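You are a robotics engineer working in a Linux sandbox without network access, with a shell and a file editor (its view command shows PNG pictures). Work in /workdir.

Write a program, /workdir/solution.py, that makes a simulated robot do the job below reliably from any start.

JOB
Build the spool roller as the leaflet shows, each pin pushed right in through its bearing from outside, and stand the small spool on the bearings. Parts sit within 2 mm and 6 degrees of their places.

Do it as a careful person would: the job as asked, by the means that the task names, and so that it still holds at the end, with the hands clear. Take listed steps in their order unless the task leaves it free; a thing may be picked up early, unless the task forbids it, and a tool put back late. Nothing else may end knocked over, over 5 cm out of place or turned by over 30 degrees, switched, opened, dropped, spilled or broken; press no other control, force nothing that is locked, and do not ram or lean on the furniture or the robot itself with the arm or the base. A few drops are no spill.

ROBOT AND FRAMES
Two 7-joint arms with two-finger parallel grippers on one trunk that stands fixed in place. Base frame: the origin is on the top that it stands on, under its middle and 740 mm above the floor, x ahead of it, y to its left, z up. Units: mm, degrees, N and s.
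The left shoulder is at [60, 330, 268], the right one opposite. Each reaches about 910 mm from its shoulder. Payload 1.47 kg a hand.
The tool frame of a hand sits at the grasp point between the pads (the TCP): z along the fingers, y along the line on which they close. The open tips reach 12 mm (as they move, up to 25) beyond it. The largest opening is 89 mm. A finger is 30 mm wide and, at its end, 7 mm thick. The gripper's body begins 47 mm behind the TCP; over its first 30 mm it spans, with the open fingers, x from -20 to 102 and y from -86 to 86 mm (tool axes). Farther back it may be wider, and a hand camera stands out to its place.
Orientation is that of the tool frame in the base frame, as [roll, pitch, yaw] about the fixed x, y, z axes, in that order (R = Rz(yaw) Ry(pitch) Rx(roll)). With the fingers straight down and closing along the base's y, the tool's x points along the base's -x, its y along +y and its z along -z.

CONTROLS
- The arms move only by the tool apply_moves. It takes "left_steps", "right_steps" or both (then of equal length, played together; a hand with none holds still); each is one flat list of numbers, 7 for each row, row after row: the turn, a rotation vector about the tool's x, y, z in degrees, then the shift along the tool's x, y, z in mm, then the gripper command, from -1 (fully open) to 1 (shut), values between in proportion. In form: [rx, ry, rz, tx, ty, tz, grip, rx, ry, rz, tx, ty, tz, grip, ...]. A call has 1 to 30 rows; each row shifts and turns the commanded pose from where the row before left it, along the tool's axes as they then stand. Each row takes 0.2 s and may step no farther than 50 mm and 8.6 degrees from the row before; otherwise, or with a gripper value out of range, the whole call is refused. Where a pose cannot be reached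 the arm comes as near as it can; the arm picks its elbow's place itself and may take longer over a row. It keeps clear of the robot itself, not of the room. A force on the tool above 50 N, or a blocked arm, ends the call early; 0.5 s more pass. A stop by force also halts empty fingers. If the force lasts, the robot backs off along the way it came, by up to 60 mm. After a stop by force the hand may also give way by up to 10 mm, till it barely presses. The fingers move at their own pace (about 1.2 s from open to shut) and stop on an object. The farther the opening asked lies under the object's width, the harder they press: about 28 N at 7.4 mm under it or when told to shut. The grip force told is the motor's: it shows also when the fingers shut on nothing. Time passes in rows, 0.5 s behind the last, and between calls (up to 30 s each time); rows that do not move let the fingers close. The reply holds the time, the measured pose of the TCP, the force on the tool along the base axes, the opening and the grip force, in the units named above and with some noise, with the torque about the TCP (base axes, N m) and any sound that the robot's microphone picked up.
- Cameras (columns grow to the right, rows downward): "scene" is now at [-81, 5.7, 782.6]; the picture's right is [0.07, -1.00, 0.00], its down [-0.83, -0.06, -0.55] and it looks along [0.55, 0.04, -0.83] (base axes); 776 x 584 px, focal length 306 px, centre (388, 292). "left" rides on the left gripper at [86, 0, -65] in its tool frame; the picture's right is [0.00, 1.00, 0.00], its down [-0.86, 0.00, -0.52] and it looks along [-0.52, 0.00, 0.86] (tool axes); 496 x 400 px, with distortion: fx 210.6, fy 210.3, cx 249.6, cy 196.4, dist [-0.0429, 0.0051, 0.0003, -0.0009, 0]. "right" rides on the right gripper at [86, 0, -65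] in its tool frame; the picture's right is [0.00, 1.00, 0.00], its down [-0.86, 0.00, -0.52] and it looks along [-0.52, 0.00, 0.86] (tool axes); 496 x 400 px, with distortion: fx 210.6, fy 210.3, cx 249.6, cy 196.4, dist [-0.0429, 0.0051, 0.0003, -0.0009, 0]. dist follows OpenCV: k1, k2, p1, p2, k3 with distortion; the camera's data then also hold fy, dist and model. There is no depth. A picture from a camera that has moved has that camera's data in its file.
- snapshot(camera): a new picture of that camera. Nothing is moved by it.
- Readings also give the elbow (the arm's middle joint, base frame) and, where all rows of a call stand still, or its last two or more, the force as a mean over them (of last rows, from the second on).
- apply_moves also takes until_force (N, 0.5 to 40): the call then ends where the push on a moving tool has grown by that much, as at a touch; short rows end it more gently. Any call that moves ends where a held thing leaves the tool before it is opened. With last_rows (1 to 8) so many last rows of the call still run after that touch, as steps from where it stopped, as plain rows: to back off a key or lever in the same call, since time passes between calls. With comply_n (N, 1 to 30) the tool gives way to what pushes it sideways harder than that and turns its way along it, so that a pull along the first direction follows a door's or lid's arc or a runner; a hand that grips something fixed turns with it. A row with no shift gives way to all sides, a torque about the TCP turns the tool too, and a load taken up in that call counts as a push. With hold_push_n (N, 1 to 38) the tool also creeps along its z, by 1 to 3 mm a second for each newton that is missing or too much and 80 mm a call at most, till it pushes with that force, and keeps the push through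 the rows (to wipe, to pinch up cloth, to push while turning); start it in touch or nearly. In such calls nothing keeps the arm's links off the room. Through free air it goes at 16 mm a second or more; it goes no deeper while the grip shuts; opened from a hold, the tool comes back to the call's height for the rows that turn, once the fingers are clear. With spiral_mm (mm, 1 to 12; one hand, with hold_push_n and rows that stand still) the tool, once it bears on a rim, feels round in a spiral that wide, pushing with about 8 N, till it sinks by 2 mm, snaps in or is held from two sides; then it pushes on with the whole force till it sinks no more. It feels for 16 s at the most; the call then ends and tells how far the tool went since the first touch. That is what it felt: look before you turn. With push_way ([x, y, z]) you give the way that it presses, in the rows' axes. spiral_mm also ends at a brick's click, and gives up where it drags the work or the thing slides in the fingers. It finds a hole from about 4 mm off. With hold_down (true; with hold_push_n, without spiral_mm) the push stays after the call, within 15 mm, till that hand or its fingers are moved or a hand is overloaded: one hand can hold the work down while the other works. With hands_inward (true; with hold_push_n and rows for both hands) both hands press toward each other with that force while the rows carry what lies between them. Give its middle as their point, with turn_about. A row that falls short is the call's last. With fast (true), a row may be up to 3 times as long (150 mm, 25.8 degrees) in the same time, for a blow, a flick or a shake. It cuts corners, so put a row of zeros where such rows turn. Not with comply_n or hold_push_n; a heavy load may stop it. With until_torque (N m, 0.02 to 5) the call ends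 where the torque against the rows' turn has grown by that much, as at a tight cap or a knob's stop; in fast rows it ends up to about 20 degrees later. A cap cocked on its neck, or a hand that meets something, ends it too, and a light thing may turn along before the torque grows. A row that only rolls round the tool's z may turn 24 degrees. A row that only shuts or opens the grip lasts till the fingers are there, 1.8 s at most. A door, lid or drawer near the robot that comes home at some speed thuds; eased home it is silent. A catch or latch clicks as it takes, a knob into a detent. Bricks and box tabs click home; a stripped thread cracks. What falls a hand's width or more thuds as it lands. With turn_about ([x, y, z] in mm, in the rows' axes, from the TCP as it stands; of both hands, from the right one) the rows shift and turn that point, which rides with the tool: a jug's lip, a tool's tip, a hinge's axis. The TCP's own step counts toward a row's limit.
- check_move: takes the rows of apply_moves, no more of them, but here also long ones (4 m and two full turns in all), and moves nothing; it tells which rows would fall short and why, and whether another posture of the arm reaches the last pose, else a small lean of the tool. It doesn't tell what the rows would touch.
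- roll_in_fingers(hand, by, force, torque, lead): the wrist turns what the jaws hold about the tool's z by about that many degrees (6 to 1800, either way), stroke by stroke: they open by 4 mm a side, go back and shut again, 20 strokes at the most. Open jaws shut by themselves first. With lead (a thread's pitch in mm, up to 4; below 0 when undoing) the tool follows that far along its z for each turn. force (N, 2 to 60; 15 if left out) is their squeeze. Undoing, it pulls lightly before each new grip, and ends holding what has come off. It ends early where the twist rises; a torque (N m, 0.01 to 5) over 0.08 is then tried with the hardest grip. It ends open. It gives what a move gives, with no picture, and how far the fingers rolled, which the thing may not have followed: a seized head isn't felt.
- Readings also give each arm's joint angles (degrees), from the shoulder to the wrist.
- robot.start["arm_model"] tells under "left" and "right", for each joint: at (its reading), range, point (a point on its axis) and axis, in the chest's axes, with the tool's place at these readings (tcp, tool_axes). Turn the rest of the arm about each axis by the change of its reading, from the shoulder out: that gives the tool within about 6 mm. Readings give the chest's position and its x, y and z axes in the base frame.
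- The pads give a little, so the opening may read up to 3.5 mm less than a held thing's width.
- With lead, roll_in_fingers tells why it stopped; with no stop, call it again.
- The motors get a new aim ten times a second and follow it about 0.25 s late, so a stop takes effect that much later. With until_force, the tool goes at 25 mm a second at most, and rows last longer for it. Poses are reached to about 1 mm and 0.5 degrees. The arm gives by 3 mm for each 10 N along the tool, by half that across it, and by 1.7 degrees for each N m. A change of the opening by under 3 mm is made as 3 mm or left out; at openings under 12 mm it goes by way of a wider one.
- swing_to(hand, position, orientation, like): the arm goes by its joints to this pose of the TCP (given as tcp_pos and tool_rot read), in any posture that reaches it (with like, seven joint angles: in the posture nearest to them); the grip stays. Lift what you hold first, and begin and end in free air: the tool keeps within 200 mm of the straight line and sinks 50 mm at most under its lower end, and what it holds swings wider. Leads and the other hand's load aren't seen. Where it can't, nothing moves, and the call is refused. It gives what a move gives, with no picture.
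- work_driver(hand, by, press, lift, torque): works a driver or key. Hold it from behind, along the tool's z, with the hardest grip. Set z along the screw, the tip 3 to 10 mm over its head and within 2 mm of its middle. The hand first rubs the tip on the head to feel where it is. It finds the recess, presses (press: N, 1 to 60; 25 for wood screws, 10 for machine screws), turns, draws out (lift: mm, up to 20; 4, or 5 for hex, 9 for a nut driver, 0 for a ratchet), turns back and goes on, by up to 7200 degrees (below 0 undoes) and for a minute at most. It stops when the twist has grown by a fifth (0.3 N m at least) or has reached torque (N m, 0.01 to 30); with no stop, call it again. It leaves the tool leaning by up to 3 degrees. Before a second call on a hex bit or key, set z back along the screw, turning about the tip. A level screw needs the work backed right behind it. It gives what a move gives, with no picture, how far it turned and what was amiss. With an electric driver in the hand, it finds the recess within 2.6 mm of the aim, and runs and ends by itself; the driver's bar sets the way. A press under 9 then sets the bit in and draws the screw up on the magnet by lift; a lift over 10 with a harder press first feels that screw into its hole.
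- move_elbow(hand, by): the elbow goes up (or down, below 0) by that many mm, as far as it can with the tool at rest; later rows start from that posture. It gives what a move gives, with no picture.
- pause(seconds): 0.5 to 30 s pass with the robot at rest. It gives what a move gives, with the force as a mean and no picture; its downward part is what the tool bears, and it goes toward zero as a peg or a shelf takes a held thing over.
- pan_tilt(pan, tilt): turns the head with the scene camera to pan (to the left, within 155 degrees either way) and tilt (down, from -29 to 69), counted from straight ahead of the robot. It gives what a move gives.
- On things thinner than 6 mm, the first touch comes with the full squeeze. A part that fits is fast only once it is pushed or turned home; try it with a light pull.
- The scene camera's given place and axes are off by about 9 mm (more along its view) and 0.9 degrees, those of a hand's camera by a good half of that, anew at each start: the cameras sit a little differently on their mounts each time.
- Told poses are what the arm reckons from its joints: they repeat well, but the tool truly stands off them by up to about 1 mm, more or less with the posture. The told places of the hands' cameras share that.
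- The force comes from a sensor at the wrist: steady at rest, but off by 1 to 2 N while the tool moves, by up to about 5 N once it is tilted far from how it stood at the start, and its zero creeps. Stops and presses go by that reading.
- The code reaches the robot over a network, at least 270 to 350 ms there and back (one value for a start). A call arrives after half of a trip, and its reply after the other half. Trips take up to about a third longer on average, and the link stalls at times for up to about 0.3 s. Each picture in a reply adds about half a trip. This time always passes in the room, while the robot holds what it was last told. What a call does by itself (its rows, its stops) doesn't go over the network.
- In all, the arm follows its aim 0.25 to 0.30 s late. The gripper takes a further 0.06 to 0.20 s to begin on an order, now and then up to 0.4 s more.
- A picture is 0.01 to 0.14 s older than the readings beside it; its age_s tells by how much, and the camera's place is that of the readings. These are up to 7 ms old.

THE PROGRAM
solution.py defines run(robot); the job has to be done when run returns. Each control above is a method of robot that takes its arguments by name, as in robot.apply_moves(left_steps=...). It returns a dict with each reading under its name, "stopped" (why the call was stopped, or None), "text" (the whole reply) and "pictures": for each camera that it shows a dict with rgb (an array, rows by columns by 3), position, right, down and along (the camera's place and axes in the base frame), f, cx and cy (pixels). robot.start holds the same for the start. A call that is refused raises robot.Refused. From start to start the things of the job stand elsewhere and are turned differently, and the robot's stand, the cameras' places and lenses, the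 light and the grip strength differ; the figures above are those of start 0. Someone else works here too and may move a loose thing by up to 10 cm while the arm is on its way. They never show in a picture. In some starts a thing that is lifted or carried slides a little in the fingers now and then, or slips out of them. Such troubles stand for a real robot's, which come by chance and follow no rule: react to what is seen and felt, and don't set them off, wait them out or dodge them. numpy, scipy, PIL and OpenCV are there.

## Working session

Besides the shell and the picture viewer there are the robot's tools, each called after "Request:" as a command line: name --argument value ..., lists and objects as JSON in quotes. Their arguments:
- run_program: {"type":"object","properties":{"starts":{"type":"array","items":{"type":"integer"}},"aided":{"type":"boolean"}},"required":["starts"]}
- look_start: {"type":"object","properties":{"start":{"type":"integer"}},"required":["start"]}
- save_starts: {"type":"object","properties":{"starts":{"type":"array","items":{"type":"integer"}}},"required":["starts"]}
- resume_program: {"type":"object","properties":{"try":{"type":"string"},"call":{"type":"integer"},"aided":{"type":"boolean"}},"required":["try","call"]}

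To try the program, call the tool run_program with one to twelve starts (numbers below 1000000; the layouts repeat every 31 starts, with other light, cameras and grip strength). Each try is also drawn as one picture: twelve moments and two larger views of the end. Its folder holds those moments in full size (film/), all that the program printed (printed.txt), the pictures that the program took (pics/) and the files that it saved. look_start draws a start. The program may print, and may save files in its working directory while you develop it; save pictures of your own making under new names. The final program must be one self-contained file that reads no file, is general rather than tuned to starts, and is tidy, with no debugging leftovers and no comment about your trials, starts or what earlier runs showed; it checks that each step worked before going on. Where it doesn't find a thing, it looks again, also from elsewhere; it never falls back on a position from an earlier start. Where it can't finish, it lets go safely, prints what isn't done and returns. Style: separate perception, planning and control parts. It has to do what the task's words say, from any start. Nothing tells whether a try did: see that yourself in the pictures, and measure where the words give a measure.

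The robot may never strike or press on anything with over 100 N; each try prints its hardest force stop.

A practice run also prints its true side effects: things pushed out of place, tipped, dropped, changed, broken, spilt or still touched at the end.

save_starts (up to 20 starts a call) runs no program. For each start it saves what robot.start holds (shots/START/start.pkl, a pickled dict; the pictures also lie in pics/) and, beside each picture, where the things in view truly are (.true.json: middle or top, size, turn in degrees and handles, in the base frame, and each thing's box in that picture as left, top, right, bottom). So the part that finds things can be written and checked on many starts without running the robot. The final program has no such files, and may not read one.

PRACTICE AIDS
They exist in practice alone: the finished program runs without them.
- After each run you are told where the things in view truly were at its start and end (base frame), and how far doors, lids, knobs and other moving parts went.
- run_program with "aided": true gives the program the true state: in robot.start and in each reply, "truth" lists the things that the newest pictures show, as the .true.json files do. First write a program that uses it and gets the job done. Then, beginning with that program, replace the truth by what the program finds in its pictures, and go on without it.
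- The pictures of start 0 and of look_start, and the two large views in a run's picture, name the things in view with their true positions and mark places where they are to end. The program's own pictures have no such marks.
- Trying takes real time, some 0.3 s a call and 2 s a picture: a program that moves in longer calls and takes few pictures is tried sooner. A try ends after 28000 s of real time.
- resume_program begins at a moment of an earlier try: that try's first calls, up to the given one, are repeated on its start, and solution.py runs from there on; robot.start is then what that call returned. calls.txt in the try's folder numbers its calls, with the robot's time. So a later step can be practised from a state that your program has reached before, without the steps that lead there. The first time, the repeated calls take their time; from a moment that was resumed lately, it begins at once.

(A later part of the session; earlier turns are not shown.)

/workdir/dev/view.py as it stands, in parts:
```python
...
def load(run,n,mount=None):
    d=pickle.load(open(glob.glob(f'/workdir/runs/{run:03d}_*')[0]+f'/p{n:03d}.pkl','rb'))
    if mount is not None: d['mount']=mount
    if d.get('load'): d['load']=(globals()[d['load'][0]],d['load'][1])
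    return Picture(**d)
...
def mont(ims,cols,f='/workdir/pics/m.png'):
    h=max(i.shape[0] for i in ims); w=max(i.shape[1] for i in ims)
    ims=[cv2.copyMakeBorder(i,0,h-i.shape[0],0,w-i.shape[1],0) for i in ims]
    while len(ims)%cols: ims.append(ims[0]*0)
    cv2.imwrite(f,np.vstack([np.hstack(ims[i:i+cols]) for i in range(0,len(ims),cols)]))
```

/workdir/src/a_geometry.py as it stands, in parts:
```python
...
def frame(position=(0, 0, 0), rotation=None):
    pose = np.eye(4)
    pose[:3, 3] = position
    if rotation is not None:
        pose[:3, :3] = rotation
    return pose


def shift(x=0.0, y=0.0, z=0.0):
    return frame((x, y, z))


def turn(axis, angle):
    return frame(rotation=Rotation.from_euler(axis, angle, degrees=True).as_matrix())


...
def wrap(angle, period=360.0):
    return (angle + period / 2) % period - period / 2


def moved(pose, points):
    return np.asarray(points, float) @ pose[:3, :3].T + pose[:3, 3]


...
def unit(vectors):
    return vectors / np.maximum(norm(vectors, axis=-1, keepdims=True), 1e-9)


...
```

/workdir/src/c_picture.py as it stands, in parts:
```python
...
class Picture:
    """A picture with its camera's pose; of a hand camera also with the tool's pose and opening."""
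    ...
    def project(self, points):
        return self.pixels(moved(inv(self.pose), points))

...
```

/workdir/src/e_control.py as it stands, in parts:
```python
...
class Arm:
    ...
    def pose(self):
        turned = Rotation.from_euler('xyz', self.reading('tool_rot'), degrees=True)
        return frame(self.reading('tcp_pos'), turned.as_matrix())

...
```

View /workdir/start0/pics/000_scene.png

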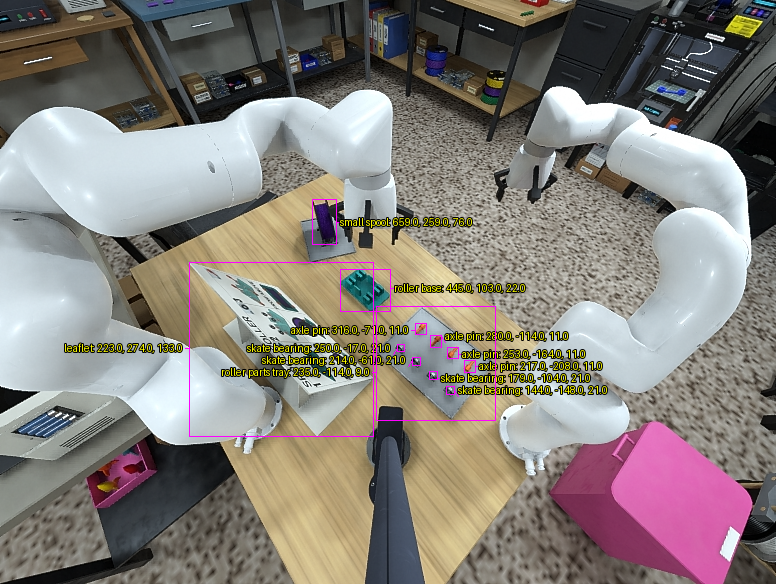

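```bash
cd /workdir && python -c "
import pickle,numpy as np
np.set_printoptions(precision=2,suppress=True,linewidth=170)
d=pickle.load(open('shots/21/start.pkl','rb'))
print([k for k in d])
for h in ('left','right'):
    m=d['arm_model'][h]
    for k,v in m.items(): print(h,k,np.array(v).tolist())
print(d['chest position'],d['chest axes'])
for s in range(0,31,3):
    d=pickle.load(open(f'shots/{s}/start.pkl','rb'));print(s,d['chest position'],d['chest axes'],d['left_joint angles'],d['right_joint angles'],d['head pan, tilt'])
"; ls pics runs; ls runs/024_start21; cat runs/024_start21/printed.txt | tail -40
```

```text
['stopped', 'text', 'time_s', 'left_tcp_pos', 'left_tool_rot', 'left_ft_force', 'left_torque', 'left_opening', 'left_gripper_force', 'left_joint angles', 'left_elbow', 'right_tcp_pos', 'right_tool_rot', 'right_ft_force', 'right_torque', 'right_opening', 'right_gripper_force', 'right_joint angles', 'right_elbow', 'chest position', 'chest axes', 'head pan, tilt', 'pictures', 'arm_model']
left at [25.74, 6.88, 13.35, 100.21, -1.67, 73.03, -140.52]
left range [[-175.0, 175.0], [-116.0, 118.0], [-175.0, 175.0], [-3.0, 181.0], [-175.0, 175.0], [-95.0, 178.0], [-175.0, 175.0]]
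left point [[60.0, 330.0, 0.0], [60.0, 330.0, 0.0], [91.6, 314.8, 290.9], [132.0, 281.8, 284.8], [403.7, 60.8, 259.4], [403.7, 60.8, 259.4], [462.5, 12.4, 162.5]]
left axis [[0.0, 0.0, -1.0], [0.4344, 0.9007, 0.0], [-0.1079, 0.052, -0.9928], [0.6292, 0.7768, -0.0277], [-0.7384, 0.6084, 0.2907], [0.636, 0.7717, 0.0002], [-0.0011, 0.0006, 1.0]]
left slides [False, False, False, False, False, False, False]
left tcp [462.7, 12.4, 12.7]
left tool_axes [[-1.0, 0.0002, -0.0011], [0.0002, 1.0, -0.0006], [0.0011, -0.0006, -1.0]]
right at [-30.32, -17.57, 5.47, 124.27, 1.71, 73.15, 154.38]
right range [[-175.0, 175.0], [-116.0, 118.0], [-175.0, 175.0], [-3.0, 181.0], [-175.0, 175.0], [-95.0, 178.0], [-175.0, 175.0]]
right point [[60.0, -330.0, 0.0], [60.0, -330.0, 0.0], [-16.4, -285.3, 279.4], [29.2, -306.2, 295.1], [346.1, -455.5, 270.5], [346.1, -455.5, 270.5], [414.7, -488.4, 173.6]]
right axis [[0.0, 0.0, 1.0], [0.5048, 0.8632, 0.0], [-0.2606, 0.1524, 0.9533], [0.4241, 0.9051, -0.0288], [0.8635, -0.4138, -0.2885], [0.4321, 0.9018, -0.0002], [0.0011, -0.0008, -1.0]]
right slides [False, False, False, False, False, False, False]
right tcp [414.9, -488.5, 23.8]
right tool_axes [[-1.0, -0.0004, -0.0011], [-0.0004, 1.0, -0.0008], [0.0011, -0.0008, -1.0]]
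[0.0, -0.2, 268.0] [[1.0, -0.0002, 0.0], [0.0002, 1.0, 0.0], [0.0, 0.0, 1.0]]
0 [-0.3, 0.2, 268.0] [[1.0, 0.0, 0.0], [0.0, 1.0, 0.0], [0.0, 0.0, 1.0]] [34.1, -11.9, 4.3, 115.9, 0.9, 75.9, -142.0] [-38.1, 38.7, 55.0, 80.9, -31.8, 76.6, -161.8] [4.2, 56.5]
3 [-0.1, -0.0, 268.0] [[1.0, -0.0002, 0.0], [0.0002, 1.0, 0.0], [0.0, 0.0, 1.0]] [26.9, -2.4, 4.7, 113.2, 0.2, 69.2, -148.5] [88.6, -45.8, -51.8, 115.0, -34.5, 96.2, -137.1] [0.8, 53.1]
6 [0.0, 0.0, 268.2] [[1.0, 0.0, 0.0], [0.0, 1.0, 0.0], [0.0, 0.0, 1.0]] [13.4, 2.4, 13.8, 105.9, -0.6, 71.9, -152.8] [103.9, -36.8, -83.5, 103.7, -36.7, 83.0, -152.4] [-1.2, 56.8]
9 [-0.1, -0.1, 268.1] [[1.0, 0.0, 0.0], [0.0, 1.0, 0.0], [0.0, 0.0, 1.0]] [25.4, 5.9, 13.0, 99.4, -1.4, 74.8, -141.3] [-44.1, 46.8, 68.9, 79.9, -43.4, 82.0, -156.1] [2.2, 56.5]
12 [-0.1, -0.0, 267.9] [[1.0, 0.0, 0.0], [0.0, 1.0, 0.0], [0.0, 0.0, 1.0]] [23.5, 2.6, 10.7, 115.1, -0.5, 62.4, -145.5] [-38.0, 38.5, 55.2, 80.2, -31.5, 77.4, -162.0] [-2.5, 57.7]
15 [-0.2, -0.0, 268.0] [[1.0, -0.0002, 0.0], [0.0002, 1.0, 0.0], [0.0, 0.0, 1.0]] [35.5, -10.5, 3.8, 114.9, 0.8, 75.4, -140.9] [67.9, -45.1, -53.5, 132.1, -35.3, 80.7, -149.3] [3.0, 54.7]
18 [0.0, -0.1, 268.0] [[1.0, 0.0, 0.0], [0.0, 1.0, 0.0], [0.0, 0.0, 1.0]] [34.6, -10.9, 4.3, 111.9, 0.8, 79.0, -141.3] [-38.1, 38.7, 55.0, 80.9, -31.7, 76.6, -161.8] [4.9, 51.5]
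21 [0.0, -0.2, 268.0] [[1.0, -0.0002, 0.0], [0.0002, 1.0, 0.0], [0.0, 0.0, 1.0]] [25.7, 6.9, 13.4, 100.2, -1.7, 73.0, -140.5] [-30.3, -17.6, 5.5, 124.3, 1.7, 73.2, 154.4] [-1.0, 53.2]
24 [-0.1, -0.1, 268.1] [[1.0, 0.0, 0.0], [0.0, 1.0, 0.0], [0.0, 0.0, 1.0]] [32.5, -6.6, 9.0, 115.5, 1.1, 71.1, -139.0] [-59.2, -33.2, 36.2, 127.6, 19.1, 80.9, 149.1] [-4.8, 54.7]
27 [-0.0, -0.1, 268.0] [[1.0, -0.0002, 0.0], [0.0002, 1.0, 0.0], [0.0, 0.0, 1.0]] [44.6, -16.4, -7.6, 123.4, -2.3, 73.0, -142.0] [73.7, -42.9, -42.8, 127.9, -27.7, 86.7, -138.7] [9.0, 53.6]
30 [-0.1, -0.1, 268.2] [[1.0, -0.0002, 0.0], [0.0002, 1.0, 0.0], [0.0, 0.0, 1.0]] [29.3, 8.8, 10.9, 100.2, -1.7, 71.2, -139.3] [-26.4, -5.9, 12.4, 109.8, 1.3, 76.0, 165.6] [-7.1, 55.8]
pics:
m.png
m1.png

runs:
002_start1
004_start2
005_start21
006_start21
007_start21
008_start21
009_start21
010_start21
011_start21
013_start21
014_start21
015_start21
016_start21
017_start21
018_start21
019_start21
020_start21
021_start21
022_start21
023_start21
024_start21
calls.txt
film
film.png
p001.pkl
p002.pkl
pics
printed.txt
solution.py
   [p1] BASE_KIND 0.81 0.93 [525.87 -60.75   0.08   0.17   0.03  73.87]
0 gap 11.8 [-40.29  58.47  25.74] [-40.45 -33.36  25.72] [14.8, 15.0] FP [0.15 1.29 0.3 ] FK [-0.1  -0.03 -0.1 ] []
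1 gap 11.1 [-40.5   58.07  25.87] [-40.42 -33.05  27.01] [14.6, 14.7] FP [0.13 3.89 0.39] FK [-0.18 -3.7  -0.29] []
2 gap 10.9 [-41.05  57.56  25.2 ] [-40.55 -33.3   26.4 ] [14.4, 14.4] FP [0.25 7.78 0.48] FK [ 0.05 -6.65 -0.18] []
3 gap 10.8 [-41.03  57.44  25.03] [-40.82 -33.36  27.13] [14.2, 14.2] FP [0.11 9.71 0.28] FK [-0.3  -9.04  0.22] []
4 gap 10.7 [-40.95  57.48  25.12] [-41.16 -33.19  26.79] [13.9, 14.1] FP [-0.06 12.79  0.27] FK [  0.23 -11.59   0.03] []
5 gap 10.2 [-40.92  57.1   24.99] [-40.83 -33.12  26.98] [13.8, 13.8] FP [-0.01 15.51  1.46] FK [ -0.2  -14.42   0.04] []
6 gap 9.1 [-40.36  56.26  25.15] [-40.63 -32.82  26.91] [13.7, 13.6] FP [ 0.2  15.88  0.26] FK [ -1.01 -15.59   0.14] []
7 gap 8.7 [-40.69  56.47  24.84] [-40.65 -32.19  26.74] [13.4, 13.4] FP [ 0.91 19.53  1.85] FK [  0.02 -18.42   0.05] []
8 gap 8.5 [-40.92  56.27  24.68] [-40.61 -32.26  26.97] [13.3, 13.2] FP [ 0.75 22.6   1.64] FK [ -0.29 -20.59  -0.45] []
9 gap 8.1 [-40.4   55.88  24.71] [-40.74 -32.27  27.2 ] [13.1, 13.0] FP [ 0.2  24.52  1.24] FK [ -0.47 -22.83  -0.04] []
10 gap 6.0 [-40.69  54.06  24.88] [-40.77 -31.96  27.63] [13.0, 12.8] FP [ 0.66 25.8   0.93] FK [ -0.85 -25.12   0.56] []
11 gap 5.7 [-40.45  53.68  24.91] [-40.45 -31.98  27.02] [12.8, 12.5] FP [ 0.94 28.07  1.03] FK [ -1.31 -27.86   1.27] []
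12 gap 5.0 [-40.8   53.04  25.04] [-40.49 -31.95  26.99] [12.6, 12.4] FP [ 0.88 29.72  1.02] FK [ -0.88 -29.71   1.28] []
13 gap 0.6 [-40.17  50.51  25.84] [-41.34 -30.12  25.98] [12.6, 12.4] FP [ 1.06 28.73  0.53] FK [ -1.44 -30.29   0.48] []
14 gap -1.6 [-39.95  49.78  25.41] [-41.15 -28.64  26.04] [12.5, 12.3] FP [ 1.07 30.5   1.22] FK [ -1.73 -30.37   1.18] []
15 gap -1.7 [-39.83  49.79  25.31] [-40.76 -28.51  26.07] [12.2, 12.1] FP [ 2.75 35.15  2.61] FK [ -1.14 -33.12   0.09] []
16 gap -1.9 [-40.02  49.81  25.14] [-40.81 -28.29  26.5 ] [12.0, 11.9] FP [ 3.19 39.03  4.  ] FK [ -1.12 -35.72   0.09] []
17 gap -2.1 [-40.14  49.89  25.04] [-40.44 -28.01  27.2 ] [11.7, 11.6] FP [ 2.8  41.1   4.09] FK [ -1.47 -38.11   0.5 ] []
18 gap -2.1 [-40.22  49.71  25.  ] [-40.38 -28.2   27.2 ] [11.6, 11.6] FP [ 1.88 41.04  3.39] FK [ -1.48 -38.42   0.7 ] []
19 gap -2.0 [-40.21  49.58  25.  ] [-40.32 -28.37  27.03] [11.6, 11.4] FP [ 2.77 41.2   4.29] FK [ -1.83 -40.81   1.51] []
20 gap -1.6 [-40.43  49.6   25.34] [-40.31 -28.78  26.43] [11.4, 11.4] FP [ 2.07 41.1   3.69] FK [ -1.87 -41.03   1.51] []
21 gap -1.6 [-40.4   49.73  25.34] [-40.19 -28.64  26.67] [11.4, 11.2] FP [ 1.93 42.31  4.69] FK [ -2.08 -43.17   2.01] []
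22 gap -1.7 [-40.33  49.79  25.3 ] [-40.12 -28.52  26.66] [11.3, 11.2] FP [ 1.08 42.38  4.19] FK [ -1.85 -42.9    1.91] []
23 gap -1.6 [-40.26  49.95  25.27] [-40.15 -28.46  26.73] [11.2, 11.1] FP [ 1.05 43.2   5.09] FK [ -1.66 -44.61   2.62] []
24 gap -1.8 [-40.1   50.08  25.2 ] [-40.09 -28.08  26.7 ] [11.0, 11.0] FP [ 0.14 44.19  5.79] FK [ -2.57 -45.81   3.12] []
25 gap -2.0 [-39.84  50.08  25.26] [-40.05 -27.94  26.83] [10.9, 10.8] FP [ 0.88 45.97  7.58] FK [ -2.07 -46.81   2.62] []
```

```bash
cd /workdir && python -c "
import cv2,numpy as np
im=cv2.imread('shots/21/pics/000_scene.png'); c=im[335:470,260:550]; c=cv2.resize(c,None,fx=4,fy=4,interpolation=cv2.INTER_CUBIC)
im2=cv2.imread('shots/25/pics/000_scene.png'); c2=im2[335:470,230:520]; c2=cv2.resize(c2,None,fx=4,fy=4,interpolation=cv2.INTER_CUBIC)
cv2.imwrite('pics/m.png',np.vstack([c,c2]))"
```

```text
(no output)
```

View /workdir/pics/m.png

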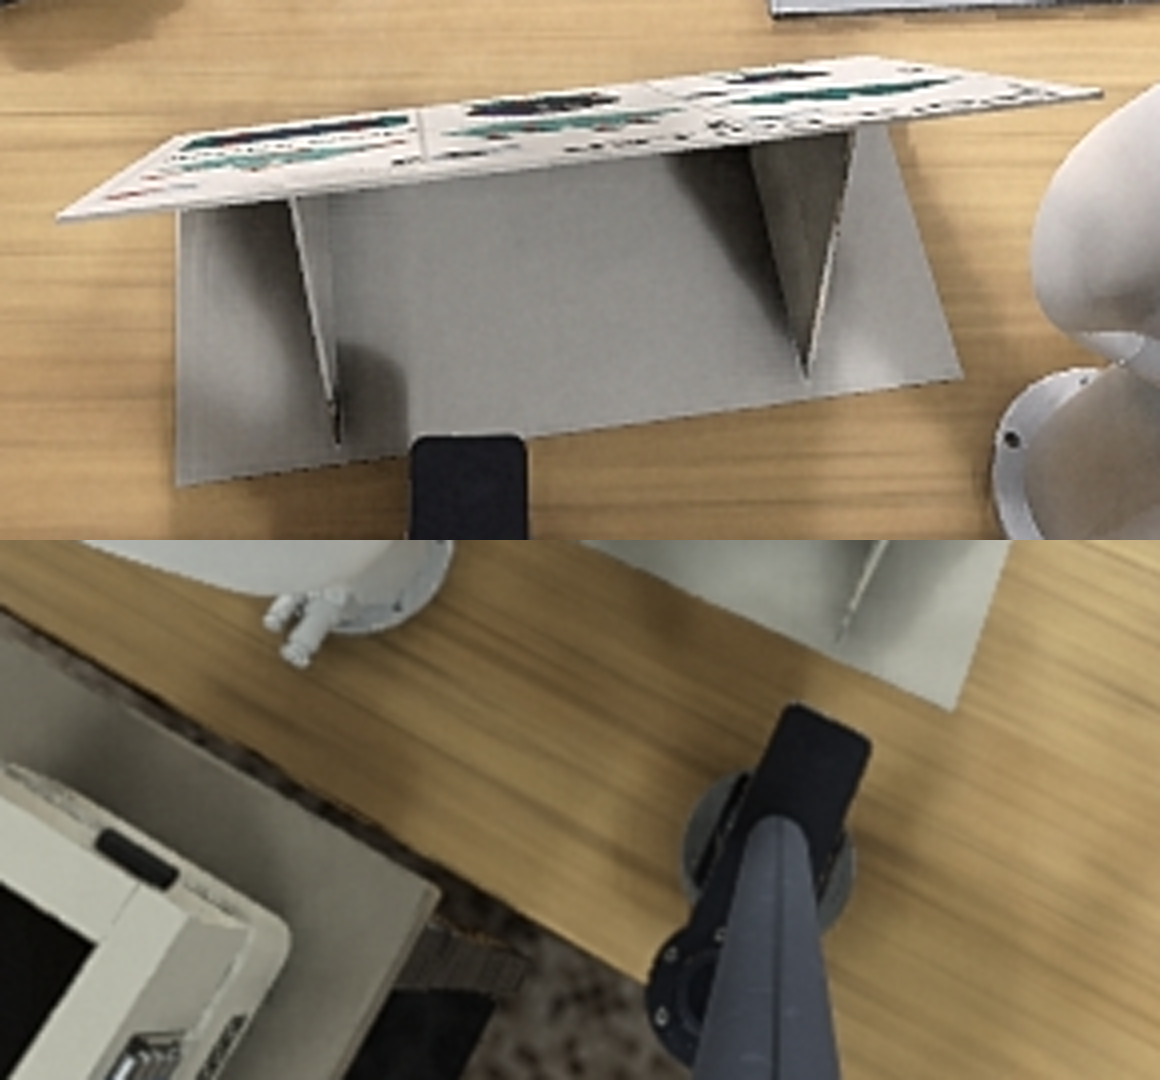

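```bash
cd /workdir && ls runs/008_start21 runs/019_start21 runs/009_start21 runs/010_start21 | tr '\n' ' '; cat dev/e3.py dev/e9.py; cat > /tmp/v.py <<'E'
exec(open('/workdir/dev/view.py').read())
ims=[]
for r,n in ((8,2),(8,4),(8,17),(19,1),(19,3),(24,2)):
    try: p=load(r,n); ims.append(p.rgb[...,::-1].copy())
    except Exception as e: print(r,n,e)
mont(ims,3)
E
python /tmp/v.py
```

```text
runs/008_start21: calls.txt film film.png p001.pkl p002.pkl p003.pkl p004.pkl p005.pkl p006.pkl p007.pkl p008.pkl p009.pkl p010.pkl p011.pkl p012.pkl p013.pkl p014.pkl p015.pkl p016.pkl p017.pkl p018.pkl pics printed.txt solution.py  runs/009_start21: calls.txt film film.png p001.pkl p002.pkl p003.pkl p004.pkl pics printed.txt solution.py  runs/010_start21: calls.txt film film.png p001.pkl p002.pkl p003.pkl p004.pkl p005.pkl p006.pkl p007.pkl p008.pkl pics printed.txt solution.py  runs/019_start21: calls.txt film film.png p001.pkl p002.pkl pics printed.txt solution.py def run(robot):
    R=Arm(robot,'right');R.mount=twist(np.array([6.39,-4.65,-0.15,0.21,-0.12,0.43]))@CAMERA_MOUNT
    B=upright(513,-58.3,69.25)
    for P,fork,sg in ((upright(494,-399,2,11.5)@shift(-5),(-1,1),1),(upright(478,-231,182,11.5)@shift(-5),(-1,-1),-1)):
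        R.set_opening(30);R.move(shift(z=100-R.pose[2,3])@R.aim)
        H=shift(-17,0,19.4)@(np.eye(4) if sg>0 else turn('z',180))@FINGERS_DOWN
        goto(R,shift(z=70)@P@H);R.move(shift(z=22)@P@H)
        p=R.look();P,s=fit_pose(p,PIN,P,[3,3,.3,0,0,3],[6,4,3,2,1.5],spacing=.7);print('pin',p.n,six(P),s)
        R.move(P@H,step=5,until_force=5);st(R,'down');R.set_opening(0);st(R,'grip')
        R.move(shift(z=70)@R.aim,step=12)
        S=B@pin_seat(fork)
        goto(R,shift(z=60)@S@shift(-30)@H)
        R.move(S@shift(-30)@H,step=10)
        p=R.look();B,s=fit_pose(p,BASE,B,[5,5,1,.3,.3,3],[8,5,3,2,1.5],spacing=1.5);print('base',p.n,six(B),s)
        Q,s=fit_pose(p,PIN,p.tool@inv(H),[2,.5,2,0,5,1],[5,3,2,1.5],screens=p.screens(.3),spacing=.7);print('held',six(H@inv(p.tool)@Q),s)
        S=B@pin_seat(fork)
        for d in (-25,-22,-19,-16,-13,-10,-8,-6,-4,-2,0,2,4):
            R.move(S@shift(d)@H,step=3,until_force=25);R.rest();st(R,d)
        B=see_base(R,B)
        R.set_opening(25);R.move(shift(z=40)@R.aim);B=see_base(R,B)
def run(robot):
    R=Arm(robot,'right');R.mount=twist(np.array([6.39,-4.65,-0.15,0.21,-0.12,0.43]))@CAMERA_MOUNT;R.grip=1
    L=Arm(robot,'left');H=shift(-17,0,19.4)@FINGERS_DOWN;fork=(-1,1)
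    B=BASE_KIND.locate(R.look(),upright(513,-58,69))
    L.set_opening(78)
    def at(z): return B@shift(40,0,z)@turn('y',30)@FINGERS_DOWN@shift(0,0,-20)
    goto(L,at(90));L.move(at(19),step=8,until_force=4);st(L,'Ldown')
    L.set_opening(0);st(L,'Lgrip')
    B=BASE_KIND.locate(R.look(),B);S=B@pin_seat(fork);f0=R.rest(1)
    def log(t):
        f=R.rest(.8)-f0;print(t,six(inv(S)@R.pose@inv(H)),'F',S[:3,:3].T@f,'T',S[:3,:3].T@R.reading('torque'),R.reply['stopped']);return norm(f)
    def depth():
        b=see_base(R,B)
        if b is not None: print('   pin in seat',six(inv(b@pin_seat(fork))@R.pose@inv(H)))
    log('start')
    e=R.aim[:3,3]-R.pose[:3,3]
    for k,d in enumerate((-26,-22,-18,-15,-13,-11,-9,-7,-5,-3,-1,1,3,5)):
        R.move(shift(*e)@S@shift(d)@H,step=3)
        if k==0: print(R.reply['text'][:300])
        f=log(d)
        if d>-14: depth()
        if f>8: break
19 3 [Errno 2] No such file or directory: '/workdir/runs/019_start21/p003.pkl'
```

View /workdir/pics/m.png

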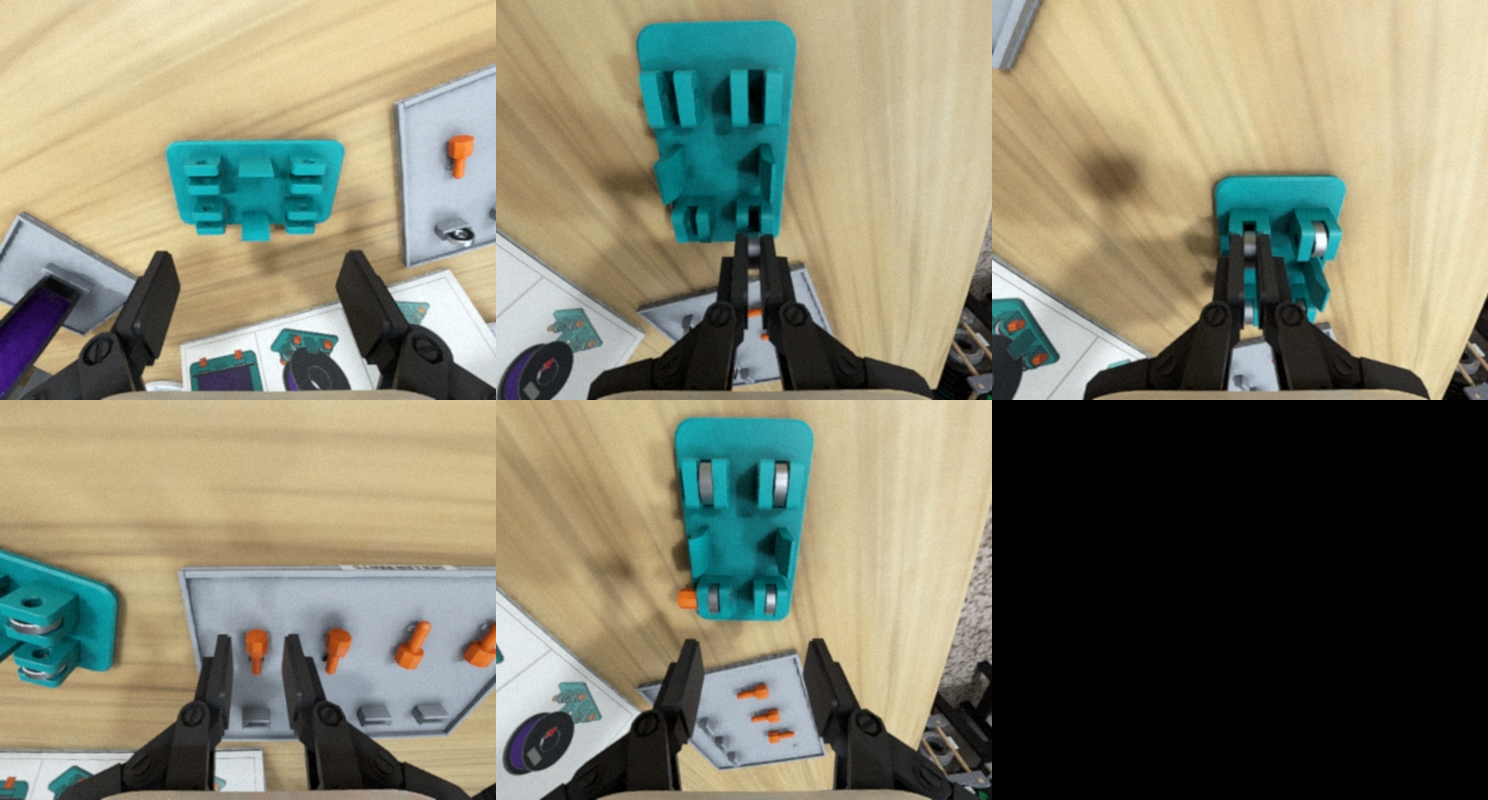

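```bash
cd /workdir && git init -q 2>/dev/null; mv src/e_control.py src/f_control.py; cat > src/e_plan.py <<'E'


# ======================================================================================
# Planning: postures and routes
# ======================================================================================

SWIVELS = np.array([0, 20, -20, 40, -40, 60, -60])
AMPLE_ROOM, LEAST_ROOM = 30.0, 6.0


class Block:
    """An obstacle: a box, or a drum about its y axis."""

    def __init__(self, pose, half, drum=False):
        self.inverse, self.half, self.drum = inv(pose), np.array(half, float), drum

    def distance(self, points):
        x, y, z = np.moveaxis(abs(moved(self.inverse, points)), -1, 0)
        local = np.stack([np.hypot(x, z), y, 0 * z] if self.drum else [x, y, z], -1)
        return norm(np.maximum(local - self.half, 0), axis=-1)


def column(x, y, radius, height):
    return Block(shift(x, y) @ turn('x', 90), (radius, height, 0), drum=True)


def hand_balls(opening):
    """Balls (x, y, z, radius) that wrap a hand, in its tool frame."""
    fingers = [(0, side * (opening / 2 + out), z, radius) for side in (-1, 1)
               for out, z, radius in ((3, 8, 17), (10, -20, 21))]
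    links = [(0, side * (opening / 4 + 40), -55, 25) for side in (-1, 1)]
    body = [(0, -18, -85, 38), (0, 18, -85, 38), (0, 0, -120, 45), (0, 0, -160, 45), (0, 0, -205, 48)]
    return np.array(fingers + links + body + [(80, 0, -70, 32), (50, 0, -105, 32), (0, 0, -247, 52)], float)


class Chain:
    """An arm's kinematics; all methods work on many postures at once."""

    def __init__(self, start, side):
        model = start['arm_model'][side]
        chest = frame(start['chest position'], np.array(start['chest axes']).T)
        self.outward = 1 if side == 'left' else -1
        self.zero, self.limits = np.array(model['at']), np.array(model['range'])
        self.points, self.axes = moved(chest, model['point']), unit(np.array(model['axis']) @ chest[:3, :3].T)
        self.tool = chest @ frame(model['tcp'], Rotation.from_matrix(np.array(model['tool_axes']).T).as_matrix())
        self.pedestal = column(*self.points[0, :2], 63, self.points[0, 2] + 30)

    def forward(self, joints):
        """The tool's poses, and each joint's point and axis."""
        angles, link, points, axes = np.radians(joints - self.zero), np.eye(4)[None], [], []
        for point, axis, angle in zip(self.points, self.axes, angles.T[:, :, None, None]):
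            cross, step = np.cross(np.eye(3), axis), np.tile(np.eye(4), (len(joints), 1, 1))
            step[:, :3, :3] += np.sin(angle) * cross + (1 - np.cos(angle)) * (cross @ cross)
            step[:, :3, 3] = point - step[:, :3, :3] @ point
            link = link @ step
            points.append(link[:, :3, :3] @ point + link[:, :3, 3])
            axes.append(link[:, :3, :3] @ axis)
        return link @ self.tool, np.stack(points, 1), np.stack(axes, 1)

    def solve(self, goals, joints):
        """Postures for the goals near the given ones, with the same swivel (third joint); nan for none."""
        joints, free, lever = np.array(joints, float), [0, 1, 3, 4, 5, 6], 200.0
        for _ in range(16):
            tool, points, axes = self.forward(joints)
            spin = np.cross(tool[:, :3, :3], goals[:, :3, :3], axis=1).sum(2) / 2
            error = np.c_[goals[:, :3, 3] - tool[:, :3, 3], lever * spin]
            slopes = np.dstack([np.cross(axes, tool[:, None, :3, 3] - points), lever * axes])[:, free]
            step = np.linalg.solve(slopes @ slopes.swapaxes(1, 2) + 25 * np.eye(6), slopes @ error[..., None])[..., 0]
            joints[:, free] += np.degrees(step * np.minimum(1, 0.35 / (abs(step).max(1, keepdims=True) + 1e-9)))
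        joints[:, 6] = wrap(joints[:, 6])
        return np.where(norm(error, axis=1, keepdims=True) < 1, joints, np.nan)

    def postures(self, goals, swivels):
        """Elbow-up postures for the goals."""
        way = goals[:, :3, 3] - self.points[0]
        bearing = np.degrees(np.arctan2(way[:, 1], way[:, 0]))
        roll = np.degrees(np.arctan2(goals[:, 1, 0], goals[:, 0, 0])) - bearing
        seeds = np.tile([0.0, 10, 0, 110, 0, 70, 0], (len(goals), 1))
        seeds[:, 0], seeds[:, 2], seeds[:, 6] = -self.outward * bearing - swivels, swivels, self.outward * roll
        return self.solve(goals, seeds)

    def balls(self, joints, hand):
        """Centres and radii of the balls that wrap the arm; those of the hand come first."""
        tool, points, axes = self.forward(joints)
        shoulder, elbow, wrist = points[:, 0], points[:, 3], points[:, 5]
        upward, inward = unit(points[:, 2] - shoulder), -self.outward * axes[:, 1]
        upper = ((0, 85, 65), (50, 85, 62), (100, 70, 60), (150, 35, 58), (200, 0, 55))
        limb = [(shoulder + along * upward + aside * inward, radius) for along, aside, radius in upper]
        limb += [(elbow + share * (wrist - elbow), 70 - 15 * share) for share in np.linspace(0, 1, 5)]
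        centres = hand[:, :3] @ tool[:, :3, :3].swapaxes(1, 2) + tool[:, None, :3, 3]
        return (np.concatenate([centres, np.stack([centre for centre, _ in limb], 1)], 1),
                np.r_[hand[:, 3], [radius for _, radius in limb]])

    def room(self, joints, hand, blocks):
        """How far postures keep from obstacles, the arm's own pedestal and the joints' limits."""
        centres, radii = self.balls(joints, hand)
        gaps = [(block.distance(centres) - radii).min(1) for block in blocks]
        gaps.append((self.pedestal.distance(centres) - radii)[:, :len(hand)].min(1))
        gaps.append(2.5 * np.minimum(joints - self.limits[:, 0], self.limits[:, 1] - joints).min(1))
        return np.nan_to_num(np.min(gaps, 0), nan=-1000)

    def rate(self, paths, hand, blocks):
        """For each path of tool poses: its merit in its best posture, and the joints at its start."""
        paths = np.array(paths)
        shape = (len(SWIVELS),) + paths.shape[:2]
        joints = self.postures(np.tile(paths.reshape(-1, 4, 4), (len(SWIVELS), 1, 1)),
                               np.repeat(SWIVELS, shape[1] * shape[2]))
        room = np.minimum(self.room(joints, hand, blocks).reshape(shape).min(2), AMPLE_ROOM)
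        joints = joints.reshape(shape + (7,))
        unbroken = (abs(np.diff(joints, axis=2)) < 90).all((2, 3))
        merit = np.where(unbroken, room, -1000) - abs(SWIVELS)[:, None] / 12
        return merit.max(0), joints[merit.argmax(0), np.arange(len(paths)), 0]

    def routes(self, start, end, hand, blocks):
        """Ways from one posture to another: straight up, over by the joints, straight down.

        Gives (lift at the start, lift at the end, joints above the end), the best first."""
        lifts = np.array([0, 40, 90, 150, 220, 300])
        above = [self.solve(np.array([shift(z=lift) @ self.forward(joints[None])[0][0] for lift in lifts]),
                            np.tile(joints, (len(lifts), 1))) for joints in (start, end)]
        ways = []
        for up, down in itertools.product(range(len(lifts)), repeat=2):
            room = self.room(np.linspace(above[0][up], above[1][down], 24), hand, blocks).min()
            ways.append((min(room, AMPLE_ROOM) - (lifts[up] + lifts[down]) / 60, room, up, down))
        return [(lifts[up], lifts[down], above[1][down]) for _, room, up, down in sorted(ways, reverse=True)
                if room > 0]
E
cat > /tmp/v.py <<'E'
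exec(open('/workdir/dev/view.py').read())
ims=[]
for s in (0,9,21,3):
    st=pickle.load(open(f'shots/{s}/start.pkl','rb'))
    p=Picture(st['pictures']['scene']);im=p.rgb[...,::-1].copy()
    for side in ('left','right'):
        c=Chain(st,side);q=np.array([st[side+'_joint angles']])
        C,r=c.balls(q,hand_balls(89))
        for x,rr in zip(C[0],r):
            d=x-p.pose[:3,3];D=norm(d);d/=D;u=unit(np.cross(d,[0,1,0]));v=np.cross(d,u);a=np.linspace(0,2*np.pi,40)[:,None]
            uv=p.project(x-d*rr*rr/D+rr*np.sqrt(max(1-rr*rr/D/D,0))*(u*np.cos(a)+v*np.sin(a)))
            cv2.polylines(im,[uv.round().astype(np.int32)],True,(0,0,255),1,cv2.LINE_AA)
    ims.append(im)
mont(ims,2)
E
python /tmp/v.py
```

```text
(no output)
```

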